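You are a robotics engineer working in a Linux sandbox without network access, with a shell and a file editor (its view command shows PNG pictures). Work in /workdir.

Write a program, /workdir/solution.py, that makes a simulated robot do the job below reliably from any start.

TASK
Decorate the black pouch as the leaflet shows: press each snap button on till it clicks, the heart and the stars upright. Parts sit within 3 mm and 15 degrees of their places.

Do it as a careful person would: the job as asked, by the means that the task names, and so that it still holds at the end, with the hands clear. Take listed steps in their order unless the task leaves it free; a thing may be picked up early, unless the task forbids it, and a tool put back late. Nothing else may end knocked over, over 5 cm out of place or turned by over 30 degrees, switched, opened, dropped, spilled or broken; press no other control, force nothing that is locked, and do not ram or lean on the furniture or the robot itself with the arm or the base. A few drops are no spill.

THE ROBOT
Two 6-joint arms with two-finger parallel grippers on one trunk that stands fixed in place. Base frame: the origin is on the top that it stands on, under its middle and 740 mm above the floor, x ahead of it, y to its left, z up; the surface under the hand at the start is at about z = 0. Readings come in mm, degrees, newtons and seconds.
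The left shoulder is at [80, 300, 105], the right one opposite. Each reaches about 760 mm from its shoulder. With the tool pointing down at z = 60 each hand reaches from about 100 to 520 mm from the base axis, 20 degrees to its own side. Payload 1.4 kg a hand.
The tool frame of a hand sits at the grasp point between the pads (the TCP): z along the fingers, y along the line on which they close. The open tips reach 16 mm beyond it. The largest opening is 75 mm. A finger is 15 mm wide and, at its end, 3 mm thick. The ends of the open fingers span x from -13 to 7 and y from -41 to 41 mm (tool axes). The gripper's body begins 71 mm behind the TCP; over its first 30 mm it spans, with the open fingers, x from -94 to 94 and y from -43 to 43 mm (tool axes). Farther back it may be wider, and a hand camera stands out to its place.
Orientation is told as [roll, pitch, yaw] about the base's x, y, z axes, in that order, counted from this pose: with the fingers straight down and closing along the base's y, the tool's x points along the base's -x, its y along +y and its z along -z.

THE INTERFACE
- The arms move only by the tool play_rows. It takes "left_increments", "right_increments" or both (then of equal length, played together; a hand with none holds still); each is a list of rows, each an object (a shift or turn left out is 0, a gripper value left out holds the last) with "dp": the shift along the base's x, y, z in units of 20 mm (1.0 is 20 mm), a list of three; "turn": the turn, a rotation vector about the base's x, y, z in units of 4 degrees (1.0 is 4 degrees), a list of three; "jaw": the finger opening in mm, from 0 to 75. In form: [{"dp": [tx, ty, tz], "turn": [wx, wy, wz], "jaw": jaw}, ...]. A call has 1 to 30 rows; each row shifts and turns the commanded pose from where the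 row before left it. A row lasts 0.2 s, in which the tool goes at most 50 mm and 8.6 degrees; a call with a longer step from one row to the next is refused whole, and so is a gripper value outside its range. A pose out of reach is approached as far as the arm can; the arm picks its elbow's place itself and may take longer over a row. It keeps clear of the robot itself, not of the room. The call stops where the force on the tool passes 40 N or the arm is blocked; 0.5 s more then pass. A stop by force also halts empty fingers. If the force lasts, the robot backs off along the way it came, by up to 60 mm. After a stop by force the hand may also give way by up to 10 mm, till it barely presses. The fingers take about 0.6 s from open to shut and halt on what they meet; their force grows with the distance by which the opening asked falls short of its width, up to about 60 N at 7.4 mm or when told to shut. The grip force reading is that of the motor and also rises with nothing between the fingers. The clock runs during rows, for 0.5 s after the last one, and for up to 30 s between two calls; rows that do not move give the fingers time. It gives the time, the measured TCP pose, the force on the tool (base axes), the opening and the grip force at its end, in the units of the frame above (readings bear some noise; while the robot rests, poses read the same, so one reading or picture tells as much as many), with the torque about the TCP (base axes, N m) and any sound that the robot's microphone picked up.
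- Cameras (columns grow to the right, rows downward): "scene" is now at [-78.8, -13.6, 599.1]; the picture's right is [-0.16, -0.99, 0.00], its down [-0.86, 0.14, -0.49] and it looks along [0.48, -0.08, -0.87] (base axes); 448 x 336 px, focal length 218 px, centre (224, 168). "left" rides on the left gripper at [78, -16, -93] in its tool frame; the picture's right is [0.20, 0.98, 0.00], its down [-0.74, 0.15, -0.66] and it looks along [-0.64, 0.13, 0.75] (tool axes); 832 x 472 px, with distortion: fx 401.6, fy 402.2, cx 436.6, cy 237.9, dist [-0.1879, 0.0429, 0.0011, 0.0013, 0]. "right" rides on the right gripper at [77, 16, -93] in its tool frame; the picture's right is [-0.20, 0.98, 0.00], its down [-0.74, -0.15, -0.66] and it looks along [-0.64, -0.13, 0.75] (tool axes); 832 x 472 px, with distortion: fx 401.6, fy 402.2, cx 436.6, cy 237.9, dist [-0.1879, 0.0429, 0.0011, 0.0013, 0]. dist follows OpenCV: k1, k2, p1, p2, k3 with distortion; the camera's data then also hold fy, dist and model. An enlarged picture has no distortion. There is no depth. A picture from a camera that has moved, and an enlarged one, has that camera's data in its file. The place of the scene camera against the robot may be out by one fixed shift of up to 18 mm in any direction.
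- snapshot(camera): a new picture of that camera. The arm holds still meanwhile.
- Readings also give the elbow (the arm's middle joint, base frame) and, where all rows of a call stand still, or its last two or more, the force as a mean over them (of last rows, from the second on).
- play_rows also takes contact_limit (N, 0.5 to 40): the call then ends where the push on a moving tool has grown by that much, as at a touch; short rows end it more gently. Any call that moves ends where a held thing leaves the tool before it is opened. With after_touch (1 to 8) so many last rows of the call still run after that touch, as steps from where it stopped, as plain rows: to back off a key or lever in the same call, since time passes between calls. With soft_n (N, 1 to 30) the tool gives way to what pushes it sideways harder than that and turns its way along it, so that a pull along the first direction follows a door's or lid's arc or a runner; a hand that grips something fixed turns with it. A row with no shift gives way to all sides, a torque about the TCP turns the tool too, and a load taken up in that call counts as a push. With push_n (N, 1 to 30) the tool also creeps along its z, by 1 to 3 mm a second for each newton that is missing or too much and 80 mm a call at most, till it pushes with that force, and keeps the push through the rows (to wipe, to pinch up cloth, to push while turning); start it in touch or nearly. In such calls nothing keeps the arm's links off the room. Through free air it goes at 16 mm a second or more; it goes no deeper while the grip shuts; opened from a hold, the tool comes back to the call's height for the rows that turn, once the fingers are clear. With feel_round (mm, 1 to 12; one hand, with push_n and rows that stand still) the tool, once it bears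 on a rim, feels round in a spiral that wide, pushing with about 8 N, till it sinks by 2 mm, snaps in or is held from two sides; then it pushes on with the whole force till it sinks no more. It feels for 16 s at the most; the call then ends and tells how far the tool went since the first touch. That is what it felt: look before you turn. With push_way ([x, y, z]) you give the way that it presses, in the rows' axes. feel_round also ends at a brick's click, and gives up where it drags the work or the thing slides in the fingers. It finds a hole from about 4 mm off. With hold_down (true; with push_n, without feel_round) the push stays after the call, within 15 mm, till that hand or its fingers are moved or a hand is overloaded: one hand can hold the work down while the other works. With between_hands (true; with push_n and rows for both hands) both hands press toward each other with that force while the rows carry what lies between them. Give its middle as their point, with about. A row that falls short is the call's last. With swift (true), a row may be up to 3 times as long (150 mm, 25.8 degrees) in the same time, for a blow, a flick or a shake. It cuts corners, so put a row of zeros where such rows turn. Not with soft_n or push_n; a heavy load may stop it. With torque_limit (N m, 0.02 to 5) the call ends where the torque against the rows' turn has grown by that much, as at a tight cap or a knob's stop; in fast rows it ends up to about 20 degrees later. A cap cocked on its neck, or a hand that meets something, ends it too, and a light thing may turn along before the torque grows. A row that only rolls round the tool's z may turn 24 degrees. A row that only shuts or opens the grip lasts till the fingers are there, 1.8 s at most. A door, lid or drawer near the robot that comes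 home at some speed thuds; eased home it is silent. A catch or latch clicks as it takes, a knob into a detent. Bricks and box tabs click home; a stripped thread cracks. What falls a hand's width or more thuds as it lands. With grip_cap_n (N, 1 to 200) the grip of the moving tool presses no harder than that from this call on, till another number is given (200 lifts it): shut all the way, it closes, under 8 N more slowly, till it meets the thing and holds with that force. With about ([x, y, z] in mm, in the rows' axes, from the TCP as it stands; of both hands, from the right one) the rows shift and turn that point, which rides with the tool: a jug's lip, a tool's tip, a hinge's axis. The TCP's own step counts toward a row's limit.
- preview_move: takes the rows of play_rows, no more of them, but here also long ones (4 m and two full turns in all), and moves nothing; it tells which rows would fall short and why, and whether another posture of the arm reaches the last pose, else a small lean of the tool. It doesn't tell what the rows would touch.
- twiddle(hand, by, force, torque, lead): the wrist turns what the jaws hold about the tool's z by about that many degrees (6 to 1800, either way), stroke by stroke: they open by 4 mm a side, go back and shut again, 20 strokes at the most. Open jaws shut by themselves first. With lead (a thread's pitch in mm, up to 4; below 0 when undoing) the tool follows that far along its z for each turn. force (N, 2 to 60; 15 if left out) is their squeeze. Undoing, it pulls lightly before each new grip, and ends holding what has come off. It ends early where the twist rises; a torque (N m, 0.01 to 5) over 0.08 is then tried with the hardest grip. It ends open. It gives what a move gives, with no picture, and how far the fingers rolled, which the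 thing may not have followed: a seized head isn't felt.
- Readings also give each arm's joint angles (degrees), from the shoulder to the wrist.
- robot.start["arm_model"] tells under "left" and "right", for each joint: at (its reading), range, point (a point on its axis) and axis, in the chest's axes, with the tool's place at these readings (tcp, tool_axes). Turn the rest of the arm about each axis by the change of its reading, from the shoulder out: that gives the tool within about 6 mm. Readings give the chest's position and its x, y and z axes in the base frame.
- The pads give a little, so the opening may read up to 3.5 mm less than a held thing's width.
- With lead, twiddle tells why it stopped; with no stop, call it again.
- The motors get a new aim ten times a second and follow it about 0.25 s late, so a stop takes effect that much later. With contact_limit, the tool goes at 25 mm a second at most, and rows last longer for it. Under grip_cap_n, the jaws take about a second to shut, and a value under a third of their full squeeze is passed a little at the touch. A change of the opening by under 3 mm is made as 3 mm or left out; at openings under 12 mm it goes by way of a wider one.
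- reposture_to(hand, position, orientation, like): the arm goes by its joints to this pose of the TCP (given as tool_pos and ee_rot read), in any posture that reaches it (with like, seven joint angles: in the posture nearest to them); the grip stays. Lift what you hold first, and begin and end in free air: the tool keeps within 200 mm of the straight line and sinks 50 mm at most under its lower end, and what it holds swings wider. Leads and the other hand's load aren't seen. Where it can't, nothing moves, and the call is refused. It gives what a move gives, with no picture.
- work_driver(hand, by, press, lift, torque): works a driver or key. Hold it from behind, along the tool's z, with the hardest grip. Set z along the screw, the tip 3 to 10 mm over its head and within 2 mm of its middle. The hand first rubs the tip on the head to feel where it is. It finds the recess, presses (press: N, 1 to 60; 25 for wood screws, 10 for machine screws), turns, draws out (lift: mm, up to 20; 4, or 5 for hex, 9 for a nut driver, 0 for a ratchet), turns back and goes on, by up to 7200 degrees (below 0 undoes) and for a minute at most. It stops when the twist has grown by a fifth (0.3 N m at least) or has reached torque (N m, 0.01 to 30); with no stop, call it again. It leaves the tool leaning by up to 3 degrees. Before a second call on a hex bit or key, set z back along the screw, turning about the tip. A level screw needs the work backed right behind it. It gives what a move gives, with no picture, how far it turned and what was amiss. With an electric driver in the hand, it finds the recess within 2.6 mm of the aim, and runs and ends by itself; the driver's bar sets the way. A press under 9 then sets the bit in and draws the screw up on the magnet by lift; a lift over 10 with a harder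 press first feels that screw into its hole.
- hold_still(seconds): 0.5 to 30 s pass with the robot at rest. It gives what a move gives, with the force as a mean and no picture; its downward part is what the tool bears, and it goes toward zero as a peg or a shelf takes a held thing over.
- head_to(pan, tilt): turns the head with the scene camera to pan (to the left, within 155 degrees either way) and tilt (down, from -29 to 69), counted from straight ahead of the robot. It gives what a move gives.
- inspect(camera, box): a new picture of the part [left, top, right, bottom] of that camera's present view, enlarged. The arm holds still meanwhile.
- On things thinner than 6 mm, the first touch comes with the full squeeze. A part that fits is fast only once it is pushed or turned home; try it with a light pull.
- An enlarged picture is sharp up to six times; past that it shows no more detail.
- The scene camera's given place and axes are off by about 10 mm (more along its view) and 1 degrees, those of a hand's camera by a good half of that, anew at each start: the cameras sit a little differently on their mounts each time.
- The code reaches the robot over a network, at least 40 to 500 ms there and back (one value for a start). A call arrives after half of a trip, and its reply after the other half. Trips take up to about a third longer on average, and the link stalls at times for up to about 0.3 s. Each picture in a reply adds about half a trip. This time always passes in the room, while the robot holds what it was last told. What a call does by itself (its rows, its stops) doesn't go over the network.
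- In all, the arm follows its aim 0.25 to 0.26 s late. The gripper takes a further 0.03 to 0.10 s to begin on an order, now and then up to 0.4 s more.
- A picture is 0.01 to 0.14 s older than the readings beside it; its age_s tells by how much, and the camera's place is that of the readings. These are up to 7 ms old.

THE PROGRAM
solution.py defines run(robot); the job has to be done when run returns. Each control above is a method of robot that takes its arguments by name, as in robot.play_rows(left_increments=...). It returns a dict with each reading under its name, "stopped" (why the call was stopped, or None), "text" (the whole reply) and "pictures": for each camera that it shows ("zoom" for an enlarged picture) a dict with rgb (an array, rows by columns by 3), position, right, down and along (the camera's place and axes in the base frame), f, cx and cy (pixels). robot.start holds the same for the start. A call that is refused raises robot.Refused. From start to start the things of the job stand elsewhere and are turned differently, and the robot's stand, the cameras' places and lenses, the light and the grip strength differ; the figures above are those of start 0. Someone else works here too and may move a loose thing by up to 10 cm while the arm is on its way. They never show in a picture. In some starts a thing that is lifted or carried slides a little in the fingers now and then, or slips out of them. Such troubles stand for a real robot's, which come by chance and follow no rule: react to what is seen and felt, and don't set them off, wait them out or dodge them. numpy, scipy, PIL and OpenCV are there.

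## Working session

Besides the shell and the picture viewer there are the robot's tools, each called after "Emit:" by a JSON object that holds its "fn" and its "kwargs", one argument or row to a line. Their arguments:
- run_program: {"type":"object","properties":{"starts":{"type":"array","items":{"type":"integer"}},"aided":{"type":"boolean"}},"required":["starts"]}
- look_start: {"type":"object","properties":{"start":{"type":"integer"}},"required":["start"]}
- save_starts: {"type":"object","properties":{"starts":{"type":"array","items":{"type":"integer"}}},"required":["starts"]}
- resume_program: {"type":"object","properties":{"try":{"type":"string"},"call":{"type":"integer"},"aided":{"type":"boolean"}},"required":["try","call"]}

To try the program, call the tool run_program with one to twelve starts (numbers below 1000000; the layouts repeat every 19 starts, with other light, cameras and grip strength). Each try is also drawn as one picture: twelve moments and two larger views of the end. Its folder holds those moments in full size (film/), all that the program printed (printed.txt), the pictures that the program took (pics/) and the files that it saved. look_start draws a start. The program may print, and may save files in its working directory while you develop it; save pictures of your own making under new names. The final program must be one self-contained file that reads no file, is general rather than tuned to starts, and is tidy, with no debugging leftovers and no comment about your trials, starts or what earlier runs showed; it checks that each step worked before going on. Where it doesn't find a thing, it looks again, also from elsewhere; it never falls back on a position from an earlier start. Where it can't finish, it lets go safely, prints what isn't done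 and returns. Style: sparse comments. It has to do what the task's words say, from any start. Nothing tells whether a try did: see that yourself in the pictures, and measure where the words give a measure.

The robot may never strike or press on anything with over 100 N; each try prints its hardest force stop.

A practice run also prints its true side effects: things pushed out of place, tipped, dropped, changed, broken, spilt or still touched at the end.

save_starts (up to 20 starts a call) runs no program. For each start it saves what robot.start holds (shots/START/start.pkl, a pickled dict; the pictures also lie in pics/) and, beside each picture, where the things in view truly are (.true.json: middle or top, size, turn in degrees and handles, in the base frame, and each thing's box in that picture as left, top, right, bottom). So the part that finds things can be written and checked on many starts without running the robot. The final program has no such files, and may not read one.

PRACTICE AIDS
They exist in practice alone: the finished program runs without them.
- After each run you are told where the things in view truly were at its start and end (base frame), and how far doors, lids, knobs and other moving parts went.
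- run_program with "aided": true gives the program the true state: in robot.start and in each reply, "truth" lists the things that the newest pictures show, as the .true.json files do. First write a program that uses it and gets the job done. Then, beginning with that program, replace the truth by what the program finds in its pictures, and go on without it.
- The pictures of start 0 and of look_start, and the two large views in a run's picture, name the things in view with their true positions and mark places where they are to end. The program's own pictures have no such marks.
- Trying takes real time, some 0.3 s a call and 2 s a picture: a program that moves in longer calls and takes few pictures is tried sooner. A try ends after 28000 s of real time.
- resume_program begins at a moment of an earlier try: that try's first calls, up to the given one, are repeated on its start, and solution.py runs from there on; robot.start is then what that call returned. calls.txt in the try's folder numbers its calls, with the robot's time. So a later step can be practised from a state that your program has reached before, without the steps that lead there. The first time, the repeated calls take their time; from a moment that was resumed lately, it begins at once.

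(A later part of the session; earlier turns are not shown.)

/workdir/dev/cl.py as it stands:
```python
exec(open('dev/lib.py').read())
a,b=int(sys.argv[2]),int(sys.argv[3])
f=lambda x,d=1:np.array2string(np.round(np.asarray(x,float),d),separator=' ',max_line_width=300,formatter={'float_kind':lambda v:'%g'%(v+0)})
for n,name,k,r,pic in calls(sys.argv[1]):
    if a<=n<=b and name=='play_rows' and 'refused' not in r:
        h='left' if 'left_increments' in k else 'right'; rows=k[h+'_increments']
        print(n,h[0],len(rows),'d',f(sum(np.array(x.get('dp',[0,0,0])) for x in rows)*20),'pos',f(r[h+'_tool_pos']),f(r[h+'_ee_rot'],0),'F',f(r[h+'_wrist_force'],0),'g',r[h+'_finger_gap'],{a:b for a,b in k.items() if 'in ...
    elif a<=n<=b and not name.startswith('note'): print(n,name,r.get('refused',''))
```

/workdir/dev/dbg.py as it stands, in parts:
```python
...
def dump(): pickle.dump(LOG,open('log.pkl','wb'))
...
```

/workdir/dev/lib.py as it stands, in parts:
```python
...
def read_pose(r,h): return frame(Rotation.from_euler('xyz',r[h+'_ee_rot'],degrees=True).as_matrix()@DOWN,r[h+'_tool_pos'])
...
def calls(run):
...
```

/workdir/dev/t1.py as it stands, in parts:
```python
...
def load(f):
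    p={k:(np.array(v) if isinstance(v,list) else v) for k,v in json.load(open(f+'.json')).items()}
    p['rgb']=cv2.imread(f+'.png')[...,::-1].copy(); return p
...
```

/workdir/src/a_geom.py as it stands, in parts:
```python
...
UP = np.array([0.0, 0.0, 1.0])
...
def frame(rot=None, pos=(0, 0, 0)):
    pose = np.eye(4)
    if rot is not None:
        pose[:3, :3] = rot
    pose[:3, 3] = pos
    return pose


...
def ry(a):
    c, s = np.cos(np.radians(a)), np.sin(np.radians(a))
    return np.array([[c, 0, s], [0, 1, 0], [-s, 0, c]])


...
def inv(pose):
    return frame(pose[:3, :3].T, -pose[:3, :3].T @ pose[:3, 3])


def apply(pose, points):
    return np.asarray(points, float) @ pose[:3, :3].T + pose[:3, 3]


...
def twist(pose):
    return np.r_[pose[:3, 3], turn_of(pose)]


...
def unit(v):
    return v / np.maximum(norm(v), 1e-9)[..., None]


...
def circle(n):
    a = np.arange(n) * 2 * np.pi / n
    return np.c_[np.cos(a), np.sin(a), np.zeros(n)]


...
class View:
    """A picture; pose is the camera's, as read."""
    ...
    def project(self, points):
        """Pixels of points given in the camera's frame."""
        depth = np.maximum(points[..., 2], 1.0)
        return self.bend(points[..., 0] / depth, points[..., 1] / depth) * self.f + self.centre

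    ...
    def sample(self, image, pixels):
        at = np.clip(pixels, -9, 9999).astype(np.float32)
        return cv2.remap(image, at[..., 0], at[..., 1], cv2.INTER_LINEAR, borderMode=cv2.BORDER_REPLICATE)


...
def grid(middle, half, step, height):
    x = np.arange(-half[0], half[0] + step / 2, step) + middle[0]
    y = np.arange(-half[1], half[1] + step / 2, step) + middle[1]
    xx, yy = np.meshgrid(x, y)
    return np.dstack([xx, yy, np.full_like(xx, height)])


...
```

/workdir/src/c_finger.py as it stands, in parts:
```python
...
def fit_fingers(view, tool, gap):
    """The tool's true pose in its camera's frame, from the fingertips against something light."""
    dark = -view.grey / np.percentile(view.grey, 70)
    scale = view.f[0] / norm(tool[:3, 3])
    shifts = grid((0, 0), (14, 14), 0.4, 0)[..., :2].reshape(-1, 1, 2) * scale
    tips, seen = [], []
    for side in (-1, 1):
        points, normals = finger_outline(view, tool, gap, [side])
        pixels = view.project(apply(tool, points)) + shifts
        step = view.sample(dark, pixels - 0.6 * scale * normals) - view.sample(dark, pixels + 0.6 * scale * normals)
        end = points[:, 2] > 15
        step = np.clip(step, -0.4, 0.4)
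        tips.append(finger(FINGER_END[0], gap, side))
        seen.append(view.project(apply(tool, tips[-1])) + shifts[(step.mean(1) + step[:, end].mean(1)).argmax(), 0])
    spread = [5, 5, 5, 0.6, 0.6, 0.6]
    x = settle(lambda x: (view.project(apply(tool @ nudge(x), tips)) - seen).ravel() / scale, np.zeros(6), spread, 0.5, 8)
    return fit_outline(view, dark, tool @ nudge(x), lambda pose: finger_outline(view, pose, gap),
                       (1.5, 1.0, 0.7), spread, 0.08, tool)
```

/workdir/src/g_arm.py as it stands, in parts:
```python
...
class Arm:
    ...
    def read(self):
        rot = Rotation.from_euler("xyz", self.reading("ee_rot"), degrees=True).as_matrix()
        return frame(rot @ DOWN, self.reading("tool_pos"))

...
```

View /workdir/pics/a.png

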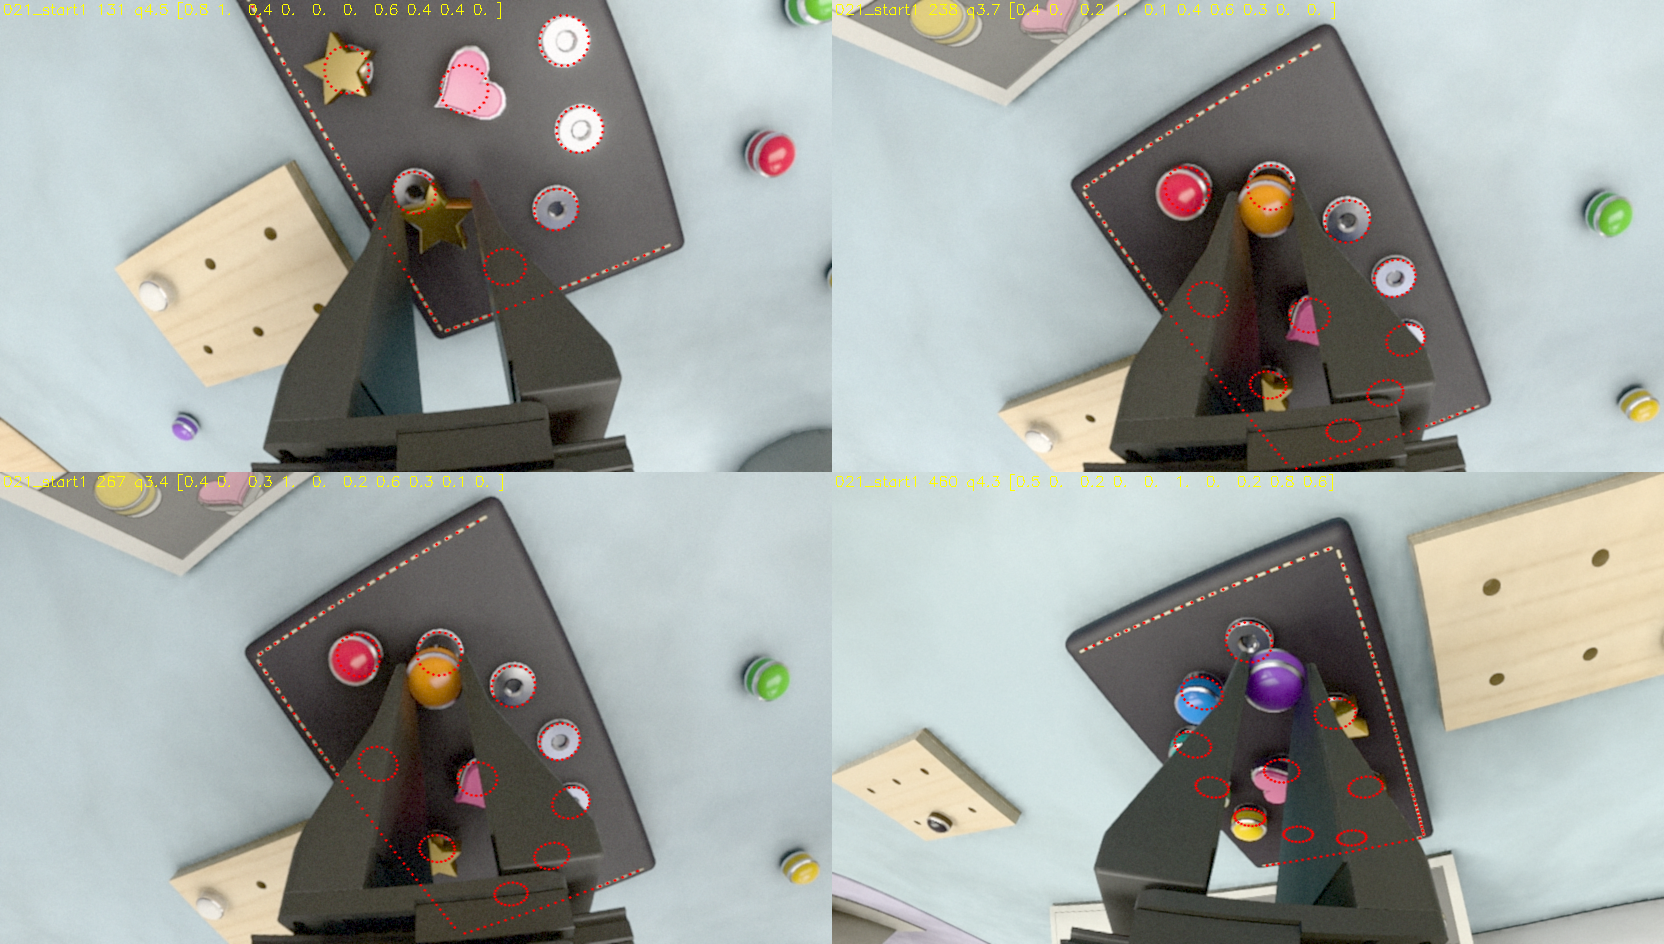

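```bash
cd /workdir; python dev/rep.py runs/021_start17 355 440 | cut -c1-150; python dev/cl.py runs/021_start17 364 370;  python dev/cl.py runs/021_start17 378 381; python dev/cl.py runs/021_start17 408 432; python - <<'E'
exec(open('/workdir/dev/lib.py').read())
for n,name,k,r,pic in calls('runs/021_start17'):
    if n in (368,380,415) and name=='play_rows': print([l[:330] for l in r['text'].split('\n') if 'reach' in l], r['right_joint angles'])
E
```

```text
355 fit 1.0 d [0.3 0.2 -0.9] [-0.1 -0.9 0] at [-0.5 -0.2 17.7] gap 27.4
355 confirm blue [-0.3 0.3 0.9 -0.2 -0.9 0]
361 measure l purple 0.92 ('[88.5 176.3 -1.6]', 1)
361 grasp r 9.4 tilt 9 q [78 52 56 74 8 -77]
366 measure r purple 0.93 ('[80.4 167.2 7.1]', 1)
366 grasp r 8.8 tilt 18 q [99 40 77 59 -16 99]
368 STOP None
368 setback 9 the right arm fell short of a pose
373 measure l purple 0.94 ('[91.3 165.9 -0.4]', 1)
373 grasp r 7.3 tilt 9 q [78 51 58 73 8 -78]
378 measure r purple 0.94 ('[80.6 167.6 7.4]', 1)
378 grasp r 10.0 tilt 9 q [78 44 69 66 10 -96]
380 STOP None
380 setback 9 the right arm fell short of a pose
386 measure l purple 0.93 ('[90.7 162.3 -0.4]', 1)
386 grasp r 10.3 tilt 27 q [84 30 91 34 10 21]
391 measure r purple 0.94 ('[80.8 166.9 7.3]', 1)
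391 grasp r 10.2 tilt 27 q [85 30 90 35 11 20]
395 fit 1.0 d [0.9 -3.7 2.4] [1.2 -2.2 -0.6] at [1.5 -4.1 36.5] gap 32.7
402 fit 0.97 d [-1.2 1 0.8] [0.1 -0.9 -0.1] at [-1.9 1.3 13.5] gap 32.7
409 fit 0.97 d [0 0.5 -0.3] [-0.1 0.2 0.1] at [-0.2 1.2 15.4] gap 32.7
412 shut [-1.2 1.1 1] 18.5
414 fit 0.94 d [0.2 0.6 0] [-1.1 -0.2 0.6] at [0.1 0 15.7] gap 18.5
415 STOP None
415 setback 9 the right arm fell short of a pose
421 pouch r 10.7 [297.3 -95.6 -1.3 -0.2 -0.4 -44.2]
422 fit 0.97 d [-1.3 -1 3.4] [0.9 4.1 -0.5] at [-1.7 -0.8 19.4] gap 18.5
422 attempt 0.0
426 aimed [0.29 1.35 -1.84]
427 push 14 -3.3 [-3 -2 13] 
428 push 24 -9.3 [-8 -5 21] SNAP
429 snapped 9
432 pouch r 10.2 [298.3 -95.8 -0.6 -0.1 -0.5 -44.4]
433 fit 0.84 d [-0.3 -0.5 0.5] [1.2 0.1 -0.7] at [-13.9 -2.7 23.2] gap 27.4
433 confirm purple [0.3 0.6 -0.3 0.3 -1.4 0]
364 r 11 d [0.2 197 -64.4] pos [133.1 164.6 69.4] [4 26 -18] F [-2 -4 -1] g 74.6    
365 snapshot 
366 inspect 
367 r 30 d [23.8 -90.9 21.9] pos [157.5 73.2 90.6] [-9 -5 127] F [1 6 2] g 33.0    
368 r 16 d [-87.9 100.3 -25.8] pos [82.7 166.3 68.6] [-6 15 -167] F [1 -5 -2] g 33.0    SHORT
369 r 30 d [156.9 -534.2 54.3] pos [238.5 -367.9 124.4] [-2 -3 40] F [-1 1 -1] g 33.0    
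370 r 29 d [-307.5 -88.7 2.7] pos [-68.3 -454.6 126] [2 -4 -131] F [1 0 -1] g 33.0    
378 inspect 
379 r 3 d [-45.2 -10.8 -1.4] pos [89.3 149.3 68] [3 13 -19] F [1 2 1] g 32.3    
380 r 6 d [2.1 29 -16.2] pos [91.6 171.1 59.1] [4 12 -18] F [0 -2 -1] g 32.3    SHORT
381 r 2 d [0 -0.1 11] pos [91.3 172.6 68] [4 12 -18] F [0 -2 0] g 32.3    
408 r 2 d [-1.2 1.4 -0.5] pos [87.7 174 34.1] [-1 -34 108] F [0 1 0] g 32.7    
409 inspect 
410 r 1 d [-1.1 -0.3 0] pos [86.9 174.3 34.3] [0 -35 106] F [0 2 0] g 32.7    
411 r 1 d [-0.1 0 0] pos [86.3 173.3 34.5] [1 -35 106] F [1 0 0] g 32.7    
412 r 2 d [0 0 0] pos [86.1 173 34.9] [1 -35 106] F [0 -1 0] g 18.5    
413 r 3 d [0 -0.1 14] pos [86.5 173.5 46.1] [1 -34 106] F [0 -1 -1] g 18.5    
414 inspect 
415 r 6 d [0 -0.3 26.6] pos [87.7 173.9 51] [1 -34 106] F [0 4 -1] g 18.5    SHORT
416 r 2 d [0 0 0] pos [86.1 173.9 50.8] [1 -34 106] F [0 0 0] g 18.5    
417 r 3 d [3 -9.8 17.3] pos [87.2 166.2 70] [1 -35 106] F [0 1 -1] g 18.5    
418 r 19 d [267.4 -324.6 1.6] pos [358.5 -159.2 74.4] [-2 -31 64] F [1 1 -1] g 18.5    
419 r 6 d [-3.8 0.9 -8.5] pos [352.9 -160.6 68] [-3 -31 64] F [0 1 1] g 18.5    
420 r 6 d [1.8 2.3 -2.1] pos [354.6 -158.6 67.2] [-2 -31 64] F [0 1 1] g 18.5    
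421 snapshot 
422 inspect 
423 r 6 d [-2.2 -3.1 -15.9] pos [352.4 -161 48.5] [-1 -35 63] F [0 0 0] g 18.5    
424 r 6 d [0 -0.7 2.8] pos [352.1 -161.8 52.1] [-1 -35 63] F [0 0 1] g 18.5    
425 r 1 d [0.2 -0.1 0] pos [351.2 -162.2 50.9] [-1 -35 63] F [1 0 0] g 18.5    
426 r 1 d [0.2 -0.1 0] pos [350.7 -162.1 50.2] [-1 -35 63] F [-1 0 0] g 18.5    
427 r 8 d [0 0 0] pos [353.3 -160.3 45.8] [-1 -36 63] F [-3 -2 13] g 18.5 {'push_n': 14, 'push_way': [0, 0, -1]}   
428 r 8 d [0 0 0] pos [354.9 -158.5 40.2] [-2 -38 64] F [-8 -5 21] g 18.2 {'push_n': 24, 'push_way': [0, 0, -1]}  snap 
429 r 10 d [0 0 0] pos [354.7 -158.3 42.1] [-2 -38 64] F [-4 -2 5] g 18.2 {'push_n': 1, 'push_way': [0, 0, -1]}   
430 r 2 d [0 0 0] pos [355.3 -158.3 43.5] [-2 -38 64] F [-1 0 1] g 27.4    
431 r 3 d [-5.2 -10.3 16.5] pos [346.7 -172.3 42.8] [-1 -35 63] F [1 0 -1] g 27.4    
432 snapshot 
["right hand out of reach, approached as far as the arm can: row 14 (row 14: the arm would meet the robot's body; short by 5.0 mm and 1.0 degrees)"] [97.5, 35.0, 0.0, 75.9, 61.0, 104.3, -97.5]
["right hand out of reach, approached as far as the arm can: row 5 (row 5: the arm would meet the robot's body; short by 3.0 mm and 0.0 degrees)"] [76.8, 40.1, 0.0, 68.5, 66.4, 78.2, 96.0]
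["right hand out of reach, approached as far as the arm can: row 2 (row 2: the arm would meet the robot's body; short by 6.0 mm and 0.0 degrees)"] [83.7, 26.7, 0.0, 92.1, 29.1, 76.8, -18.8]
```

```bash
cd /workdir; cat > dev/t32.py <<'E'
exec(open('dev/lib.py').read())
import os
if not os.path.exists('dev/fingers.pkl') or 'new' in sys.argv:
    D=[]
    for run in sorted(glob.glob('runs/0[12]*')):
        if not os.path.exists(run+'/log.pkl'): continue
        L=pickle.load(open(run+'/log.pkl','rb')); st=L[0][2]; last=st; cnt=0
        for name,k,r in L[1:]:
            if r.get('pictures'): pic=list(r['pictures'].values())[0]
            if 'left_finger_gap' in r: last=r
            if name=='note:fingers' and 'h' in k and 'share' in k:
                cnt+=1
                if cnt>4: break
                h=k['h']; D.append((run,h,pic,inv(inv(read_pose(st,h))@View(st['pictures'][h]).pose),last[h+'_finger_gap'],k['tool'],k['share']))
    pickle.dump(D,open('dev/fingers.pkl','wb'))
for run,h,pic,tool,gap,old,share in pickle.load(open('dev/fingers.pkl','rb')):
    t,s=fit_fingers(View(pic),tool,gap)
    print(run[5:],h[0],'%.2f -> %.2f'%(share,s),twist(inv(tool)@t).round(1),twist(inv(old)@t)[:3].round(1))
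E
python dev/t32.py
```

```text
018_start0 r 1.00 -> 1.00 [ 5.5  1.5 -8.9  0.7 -0.3 -0.4] [0. 0. 0.]
019_start0 r 1.00 -> 1.00 [ 5.5  1.5 -8.9  0.7 -0.3 -0.4] [0. 0. 0.]
019_start0 l 1.00 -> 1.00 [ 0.8  3.1 -1.8  0.6 -0.2  0.2] [0. 0. 0.]
019_start11 l 0.97 -> 0.97 [ 8.  -2.1 -9.  -0.2 -0.5  0.3] [0. 0. 0.]
019_start9 l 0.98 -> 0.98 [-6.7  7.6  7.9 -0.3  0.1  0. ] [0. 0. 0.]
019_start9 r 0.98 -> 0.98 [ 9.  -3.5 -4.1 -0.3  0.3 -0.2] [0. 0. 0.]
021_start1 l 1.00 -> 1.00 [ 0.7  1.3  0.1 -0.2 -0.3  0.2] [0. 0. 0.]
021_start1 r 1.00 -> 1.00 [-3.2 -2.6  5.   0.1 -0.4  0.1] [0. 0. 0.]
021_start10 r 1.00 -> 1.00 [-7.5  0.7  6.3 -0.9 -0.5  0. ] [0. 0. 0.]
021_start10 l 1.00 -> 1.00 [-16.    2.5   0.4   0.   -0.7   0.2] [0. 0. 0.]
021_start17 r 1.00 -> 1.00 [-2.5 -4.3  2.   0.2 -0.5  0.2] [0. 0. 0.]
021_start17 l 0.99 -> 0.99 [-4.8 -0.5  1.3  0.  -0.4  0.2] [0. 0. 0.]
021_start2 l 1.00 -> 1.00 [-0.1 -2.3  5.4  0.3 -0.4  0.2] [0. 0. 0.]
021_start2 r 1.00 -> 1.00 [-4.3  0.2  4.7 -0.2 -0.4  0.1] [0. 0. 0.]
021_start3 l 1.00 -> 1.00 [-3.7  3.9  2.9  0.6 -0.4 -0.1] [0. 0. 0.]
021_start3 r 0.98 -> 0.98 [-4.8 -1.1 -9.  -0.1 -0.1 -0.2] [0. 0. 0.]
021_start4 l 0.97 -> 0.97 [-2.4 -1.9 -1.3  0.2 -0.5 -0.1] [0. 0. 0.]
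021_start4 r 1.00 -> 1.00 [ 2.6 -2.2 -6.7  0.1 -0.5  0.2] [0. 0. 0.]
021_start6 l 0.98 -> 0.98 [ 6.9 -5.8 -4.3  0.1 -0.8 -0.3] [0. 0. 0.]
021_start6 r 0.54 -> 0.54 [-8.2 -2.2 10.3 -0.4 -0.3 -0.1] [0. 0. 0.]
021_start6 r 0.54 -> 0.54 [-8.2 -2.2 10.4 -0.4 -0.3 -0.2] [0. 0. 0.]
021_start6 r 0.54 -> 0.54 [-8.1 -2.1 10.2 -0.4 -0.3 -0.1] [0. 0. 0.]
021_start7 l 0.98 -> 0.98 [  5.7  -3.5 -11.8   0.1  -0.5   0.6] [0. 0. 0.]
021_start7 r 1.00 -> 1.00 [-7.8  1.3  6.2 -0.7 -0.3  0.1] [0. 0. 0.]
```

```bash
cd /workdir; python - <<'E'
s=open('src/c_finger.py').read()
s=s.replace("grid((0, 0), (14, 14), 0.4, 0)","grid((0, 0), (20, 20), 0.4, 0)").replace("spread = [5, 5, 5, 0.6, 0.6, 0.6]","spread = [12, 12, 12, 0.6, 0.6, 0.6]")
open('src/c_finger.py','w').write(s)
E
python dev/t32.py
```

```text
018_start0 r 1.00 -> 1.00 [ 5.5  1.5 -8.9  0.7 -0.3 -0.4] [ 0. -0. -0.]
019_start0 r 1.00 -> 1.00 [ 5.5  1.5 -8.9  0.7 -0.3 -0.4] [ 0. -0. -0.]
019_start0 l 1.00 -> 1.00 [ 0.8  3.1 -1.8  0.6 -0.2  0.2] [ 0.  0. -0.]
019_start11 l 0.97 -> 0.97 [ 8.  -2.1 -9.  -0.2 -0.5  0.3] [ 0.  0. -0.]
019_start9 l 0.98 -> 0.98 [-6.7  7.6  7.9 -0.3  0.1  0. ] [-0. -0.  0.]
019_start9 r 0.98 -> 0.98 [ 9.  -3.5 -4.1 -0.3  0.3 -0.2] [ 0. -0. -0.]
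021_start1 l 1.00 -> 1.00 [ 0.7  1.3  0.1 -0.2 -0.3  0.2] [ 0.  0. -0.]
021_start1 r 1.00 -> 1.00 [-3.2 -2.6  5.   0.1 -0.4  0.1] [-0.  0.  0.]
021_start10 r 1.00 -> 1.00 [-7.5  0.7  6.3 -0.9 -0.5  0. ] [-0.  0.  0.]
021_start10 l 1.00 -> 1.00 [-16.    2.5   0.4   0.   -0.7   0.2] [-0. -0.  0.]
021_start17 r 1.00 -> 1.00 [-2.5 -4.3  2.   0.2 -0.5  0.2] [-0. -0. -0.]
021_start17 l 0.99 -> 0.99 [-4.8 -0.5  1.3  0.  -0.4  0.2] [-0. -0.  0.]
021_start2 l 1.00 -> 1.00 [-0.1 -2.3  5.4  0.3 -0.4  0.2] [-0. -0.  0.]
021_start2 r 1.00 -> 1.00 [-4.3  0.2  4.7 -0.2 -0.4  0.1] [-0.  0.  0.]
021_start3 l 1.00 -> 1.00 [-3.7  3.9  2.9  0.6 -0.4 -0.1] [-0. -0.  0.]
021_start3 r 0.98 -> 0.98 [-4.8 -1.1 -9.  -0.1 -0.1 -0.2] [ 0. -0. -0.]
021_start4 l 0.97 -> 0.98 [-2.4 -1.9 -1.3  0.2 -0.5 -0.1] [-0. -0. -0.]
021_start4 r 1.00 -> 1.00 [ 2.6 -2.2 -6.8  0.1 -0.5  0.2] [ 0. -0. -0.]
021_start6 l 0.98 -> 0.98 [ 6.9 -5.8 -4.3  0.1 -0.8 -0.3] [ 0. -0. -0.]
021_start6 r 0.54 -> 1.00 [-9.8 -3.6 13.  -0.7 -0.2 -0.4] [-1.7 -1.4  2.7]
021_start6 r 0.54 -> 1.00 [-9.8 -3.6 13.  -0.6 -0.2 -0.4] [-1.6 -1.4  2.7]
021_start6 r 0.54 -> 1.00 [-9.9 -3.6 13.  -0.6 -0.2 -0.4] [-1.7 -1.4  2.8]
021_start7 l 0.98 -> 0.98 [  5.7  -3.5 -11.8   0.1  -0.5   0.6] [ 0.  0. -0.]
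021_start7 r 1.00 -> 1.00 [-7.8  1.3  6.3 -0.7 -0.3  0.1] [-0.  0.  0.]
```

```bash
cd /workdir; cat > dev/t33.py <<'E'
exec(open('dev/lib.py').read())
import os
if not os.path.exists('dev/stars.pkl') or 'new' in sys.argv:
    D=[]
    for run in sorted(glob.glob('runs/019*')+glob.glob('runs/02[1-9]*')):
        if not os.path.exists(run+'/log.pkl'): continue
        for n,name,k,r,pic in calls(run):
            if name in('note:fit','note:measure') and k['kind']=='star' and k['q']>.62: D.append((run[5:],n,pic,k['pose'],k.get('fingers')))
    pickle.dump(D,open('dev/stars.pkl','wb'))
OVER=frame(ry(180),(0,0,17.15))
def mark(view,pose):
    eye=unit(inv(pose)[:3,3]-[0,0,4])
    if eye[2]>0.35: return None
    side=unit(np.cross(eye,UP+1e-3)); up=np.cross(eye,side)
    disc=np.concatenate([circle(24)*r for r in (0.8,1.6,2.4,3.0)])
    flat=max(abs(eye[2]),0.45)
    pts=np.array([0,0,1.5])+disc[:,:1]*side+disc[:,1:2]*up*flat
    c=np.log(view.sample(view.rgb,view.project(apply(pose,pts))[None])[0]+12)
    ring=np.log(view.sample(view.rgb,view.project(apply(pose,circle(24)*5.8+[0,0,4]))[None])[0]+12)
    return round(float(eye[2]),2), round(float(c.mean(1).std()),2), round(float(np.median(c[:,0]-c[:,2])),2), round(float(np.median(ring[:,0]-ring[:,2])),2)
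if __name__=='__main__':
  for run,n,pic,pose,fi in pickle.load(open('dev/stars.pkl','rb')):
    v=View(pic); print(run,n,mark(v,pose),mark(v,pose@OVER))
E
python dev/t33.py | awk '{printf "%s | ", $0; if (NR%2==0) print ""}' | sed 's/_start/s/g; s/, / /g' | cut -c1-150
```

```text
019s0 94 None (-0.85 0.05 0.77 0.77) | 019s0 98 None (-0.74 0.04 0.78 0.78) | 
019s0 101 None (-0.68 0.03 0.72 0.75) | 019s0 106 None (-0.69 0.23 1.29 1.26) | 
019s0 112 None (-0.69 0.32 0.94 1.28) | 019s0 115 None (-0.69 0.32 0.91 1.23) | 
019s0 130 None (-0.73 0.09 1.31 1.3) | 019s0 141 None (-0.73 0.05 0.95 1.18) | 
019s0 147 None (-0.96 0.08 1.39 1.36) | 019s0 151 None (-0.93 0.06 1.19 1.18) | 
019s0 156 None (-0.89 0.07 1.12 1.13) | 019s0 161 None (-0.9 0.06 1.13 1.01) | 
019s0 166 None (-0.91 0.1 1.27 1.27) | 019s0 180 None (-0.84 0.12 1.38 1.35) | 
019s0 194 None (-0.68 0.06 0.39 0.41) | 019s0 200 None (-0.68 0.05 0.35 0.48) | 
019s11 61 None (-0.95 0.03 1.55 1.56) | 019s11 66 None (-0.91 0.04 1.48 1.45) | 
019s11 70 None (-0.9 0.07 1.32 1.34) | 019s11 74 None (-0.9 0.07 1.33 1.32) | 
019s11 80 None (-0.9 0.07 1.5 1.49) | 019s11 94 None (-0.9 0.08 1.54 1.53) | 
019s11 105 None (-0.9 0.06 1.54 1.53) | 019s11 118 None (-0.9 0.06 1.53 1.5) | 
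019s11 129 None (-0.9 0.06 1.52 1.53) | 019s11 144 None (-0.9 0.06 1.54 1.51) | 
019s11 163 None (-0.79 0.01 0.62 0.59) | 019s11 167 None (-0.83 0.04 1.38 1.33) | 
019s11 174 None (-0.79 0.05 1.46 1.34) | 019s11 179 None (-0.76 0.06 1.44 1.4) | 
019s11 185 None (-0.77 0.1 1.48 1.49) | 019s11 193 None (-0.78 0.09 1.19 1.3) | 
019s9 70 None (-0.93 0.06 1.42 1.49) | 019s9 74 None (-0.84 0.06 1.58 1.52) | 
019s9 81 None (-0.8 0.06 1.57 1.54) | 019s9 86 None (-0.81 0.07 1.56 1.54) | 
019s9 90 None (-0.8 0.05 1.47 1.43) | 019s9 96 None (-0.81 0.08 1.27 1.3) | 
019s9 106 None (-0.82 0.09 1.42 1.41) | 019s9 119 None (-0.82 0.07 1.37 1.32) | 
019s9 128 None (-0.93 0.03 0.8 0.73) | 019s9 131 None (-0.9 0.04 1.44 1.44) | 
019s9 135 None (-0.86 0.05 1.45 1.39) | 019s9 139 None (-0.81 0.04 1.33 1.29) | 
019s9 143 None (-0.81 0.06 1.19 1.24) | 019s9 148 None (-0.8 0.09 1.43 1.4) | 
019s9 154 None (-0.8 0.07 1.29 1.33) | 021s1 78 None (-0.92 0.05 1.6 1.57) | 
021s1 81 None (-0.83 0.09 1.58 1.53) | 021s1 85 None (-0.77 0.06 1.54 1.47) | 
021s1 90 None (-0.76 0.06 1.34 1.35) | 021s1 95 None (-0.77 0.06 1.53 1.51) | 
021s1 108 None (-0.79 0.09 1.25 1.32) | 021s1 115 None (-0.92 0.06 1.49 1.52) | 
021s1 119 None (-0.97 0.15 1.55 1.51) | 021s1 124 None (-0.92 0.06 1.32 1.31) | 
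021s1 127 None (-0.92 0.06 1.39 1.38) | 021s1 132 None (-0.93 0.07 1.6 1.5) | 
021s1 135 None (-0.9 0.07 1.48 1.43) | 021s1 155 None (-0.91 0.11 1.53 1.49) | 
021s10 108 None (-0.91 0.04 1.39 1.38) | 021s10 112 None (-0.82 0.09 1.3 1.3) | 
021s10 116 None (-0.8 0.04 1.16 1.17) | 021s10 123 None (-0.81 0.08 1.19 1.2) | 
021s10 129 None (-0.81 0.04 1.46 1.44) | 021s10 138 None (-0.83 0.05 1.19 1.19) | 
021s10 147 None (-0.87 0.06 1.35 1.35) | 021s10 151 None (-0.77 0.09 1.35 1.33) | 
021s10 157 None (-0.72 0.09 1.35 1.33) | 021s10 161 None (-0.72 0.09 1.32 1.26) | 
021s10 166 None (-0.73 0.06 0.9 0.88) | 021s10 184 None (-0.75 0.12 0.64 0.75) | 
021s17 66 None (-0.95 0.08 1.1 1.27) | 021s17 69 None (-0.81 0.09 0.82 0.95) | 
021s17 73 None (-0.76 0.12 1.15 1.29) | 021s17 76 None (-0.76 0.05 1.41 1.32) | 
021s17 82 None (-0.75 0.07 1.29 1.43) | 021s17 95 None (-0.77 0.09 0.84 1.03) | 
021s17 101 None (-0.86 0.09 1.01 1.12) | 021s17 105 None (-0.84 0.06 1.33 1.41) | 
021s17 108 None (-0.8 0.06 1.38 1.41) | 021s17 114 None (-0.81 0.06 1.24 1.27) | 
021s17 120 None (-0.81 0.1 1.29 1.27) | 021s17 130 None (-0.83 0.12 1.23 1.2) | 
021s2 92 None (-0.9 0.07 1.15 1.14) | 021s2 96 None (-0.88 0.08 0.96 0.97) | 
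021s2 99 None (-0.81 0.07 1.16 1.13) | 021s2 102 None (-0.81 0.07 1.0 0.99) | 
021s2 107 None (-0.81 0.09 1.36 1.41) | 021s2 110 None (-0.81 0.1 1.39 1.42) | 
021s2 120 None (-0.85 0.06 1.29 1.24) | 021s2 124 None (-0.91 0.07 1.34 1.35) | 
021s2 128 None (-0.84 0.09 1.03 1.09) | 021s2 131 None (-0.79 0.09 1.23 1.19) | 
021s2 135 None (-0.79 0.14 0.74 0.97) | 021s2 140 None (-0.78 0.08 1.13 1.33) | 
021s2 160 None (-0.82 0.07 0.86 0.96) | 021s3 75 None (-0.88 0.07 1.41 1.4) | 
021s3 78 None (-0.78 0.1 1.37 1.4) | 021s3 81 None (-0.72 0.09 1.45 1.38) | 
021s3 85 None (-0.72 0.09 1.38 1.38) | 021s3 90 None (-0.72 0.17 1.41 1.53) | 
021s3 104 None (-0.73 0.14 1.01 1.26) | 021s3 110 None (-0.89 0.04 1.45 1.47) | 
021s3 114 None (-0.82 0.06 1.12 1.1) | 021s3 117 None (-0.77 0.06 1.32 1.32) | 
021s3 122 None (-0.77 0.06 1.32 1.3) | 021s3 127 None (-0.76 0.05 1.47 1.48) | 
021s3 135 None (-0.79 0.07 1.03 1.03) | 021s4 59 None (-0.93 0.12 0.69 0.59) | 
021s4 62 None (-0.82 0.04 1.51 1.49) | 021s4 65 None (-0.76 0.06 1.39 1.36) | 
021s4 70 None (-0.76 0.06 1.41 1.34) | 021s4 75 None (-0.76 0.12 1.41 1.38) | 
021s4 78 None (-0.76 0.09 1.47 1.36) | 021s4 90 None (-0.79 0.06 1.02 1.1) | 
021s4 97 None (-0.9 0.12 1.52 1.45) | 021s4 101 None (-0.84 0.04 1.3 1.22) | 
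021s4 107 None (-0.79 0.11 1.22 1.19) | 021s4 111 None (-0.8 0.1 1.08 1.08) | 
021s4 117 None (-0.8 0.12 1.5 1.45) | 021s4 130 None (-0.84 0.11 1.45 1.38) | 
021s7 124 (0.0 0.06 -0.23 0.28) (0.06 0.26 -0.04 0.84) | 021s7 128 (0.01 0.05 -0.17 0.19) (0.06 0.34 -0.11 1.41) | 
021s7 132 (-0.01 0.07 -0.18 0.21) (0.08 0.33 0.0 1.48) | 021s7 135 (-0.0 0.16 0.14 0.33) (0.08 0.31 -0.18 1.48) | 
021s7 146 (0.0 0.05 -0.22 0.5) (0.06 0.31 -0.03 0.92) | 021s7 149 None (-0.83 0.33 0.4 1.57) | 
021s7 153 None (-0.9 0.44 0.38 1.54) | 021s7 156 None (-0.89 0.42 0.39 1.6) | 
021s7 159 None (-0.9 0.49 -0.15 0.53) | 021s7 171 None (-0.91 0.34 -0.13 0.53) | 
021s7 183 None (-0.92 0.91 -0.07 1.11) | 021s7 187 None (-0.8 0.63 -0.02 1.34) | 
021s7 193 None (-0.76 0.84 -0.1 1.36) | 021s7 198 None (-0.76 0.78 -0.09 1.1) | 
021s7 203 None (-0.76 0.47 0.01 1.16) | 021s7 215 None (-0.76 0.49 0.06 1.03) | 
021s7 220 None (-0.76 0.48 0.04 1.12) | 021s7 229 None (-0.75 0.49 0.04 1.05) | 
021s7 234 None (-0.76 0.49 0.03 1.16) | 021s7 246 None (-0.74 0.5 -0.01 1.14) | 
021s7 250 None (-0.74 0.5 0.01 1.22) | 021s7 253 None (-0.74 0.69 -0.09 1.34) | 
021s7 265 None (-0.93 0.88 -0.08 1.23) | 021s7 269 None (-0.83 0.58 -0.16 1.31) | 
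021s7 276 None (-0.81 0.7 -0.2 1.24) | 021s7 281 None (-0.81 0.74 -0.06 1.29) | 
021s7 286 None (-0.82 0.82 -0.17 1.37) | 021s7 291 None (-0.82 0.74 -0.01 1.42) | 
021s7 299 None (-0.82 0.71 0.02 1.4) | 021s7 304 None (-0.83 0.77 0.01 1.41) | 
021s7 319 None (-0.82 0.7 0.0 1.43) | 021s7 324 None (-0.84 0.74 -0.0 1.43) | 
021s7 335 None (-0.81 0.81 -0.03 1.47) | 021s7 339 None (-0.83 0.76 0.01 1.43) | 
021s7 342 None (-0.82 0.68 -0.08 1.41) | 021s7 354 None (-0.92 0.82 -0.06 1.28) | 
021s7 359 None (-0.84 0.75 -0.14 1.15) | 021s7 362 None (-0.79 0.8 -0.2 1.22) | 
021s7 368 None (-0.79 0.86 -0.07 1.02) | 021s7 373 None (-0.8 0.62 -0.0 1.4) | 
021s7 381 None (-0.79 0.58 0.07 1.35) | 021s7 386 None (-0.79 0.62 -0.0 1.42) | 
021s7 396 None (-0.79 0.57 0.04 1.31) | 021s7 400 None (-0.79 0.62 -0.01 1.41) | 
021s7 411 None (-0.77 0.6 -0.02 1.34) | 021s7 416 None (-0.77 0.65 -0.0 1.38) | 
021s7 419 None (-0.77 0.69 -0.11 1.34) | 021s7 431 None (-0.93 0.78 0.06 1.17) | 
021s7 435 None (-0.85 0.84 -0.13 1.11) | 021s7 440 None (-0.79 0.88 -0.04 1.1) | 
021s7 444 None (-0.8 0.91 -0.05 0.91) | 021s7 449 None (-0.81 0.61 -0.0 1.37) | 
021s7 457 None (-0.81 0.58 -0.0 1.35) | 021s7 462 None (-0.8 0.6 -0.0 1.4) | 
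021s7 472 None (-0.8 0.57 0.02 1.34) | 021s7 477 None (-0.8 0.6 -0.01 1.39) | 
021s7 487 None (-0.79 0.56 0.04 1.34) | 021s7 492 None (-0.79 0.62 -0.02 1.39) | 
021s7 495 None (-0.79 0.69 -0.09 1.44) | 021s7 507 None (-0.93 0.88 -0.03 1.25) | 
021s7 511 None (-0.84 0.67 -0.11 1.4) | 021s7 514 None (-0.8 0.76 -0.0 1.34) | 
021s7 522 None (-0.8 0.74 -0.01 1.33) | 021s7 527 None (-0.8 0.62 -0.01 1.39) | 
021s7 535 None (-0.8 0.56 0.0 1.33) | 021s7 540 None (-0.8 0.59 -0.0 1.39) | 
021s7 551 None (-0.8 0.55 0.0 1.34) | 021s7 555 None (-0.81 0.62 -0.02 1.42) | 
021s7 565 None (-0.8 0.55 0.01 1.36) | 021s7 570 None (-0.8 0.6 -0.0 1.39) | 
021s7 581 None (-0.8 0.56 0.01 1.34) | 021s7 586 None (-0.8 0.59 -0.01 1.39) | 
021s7 589 None (-0.81 0.68 -0.09 1.36) | 021s7 601 None (-0.93 0.82 -0.04 1.19) | 
021s7 605 None (-0.82 0.78 -0.12 1.3) | 021s7 611 None (-0.76 0.69 -0.19 1.28) | 
021s7 617 None (-0.76 0.74 -0.38 1.22) | 021s7 622 None (-0.76 0.47 0.07 1.16) | 
021s7 628 None (-0.75 0.48 0.05 1.04) | 021s7 633 None (-0.76 0.46 0.06 1.12) | 
021s7 640 None (-0.75 0.46 -0.0 1.07) | 021s7 645 None (-0.75 0.47 0.06 1.12) | 
021s7 653 None (-0.72 0.48 -0.01 1.05) | 021s7 657 None (-0.73 0.45 -0.03 1.13) | 
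021s7 660 None (-0.73 0.64 -0.07 1.23) | 
```

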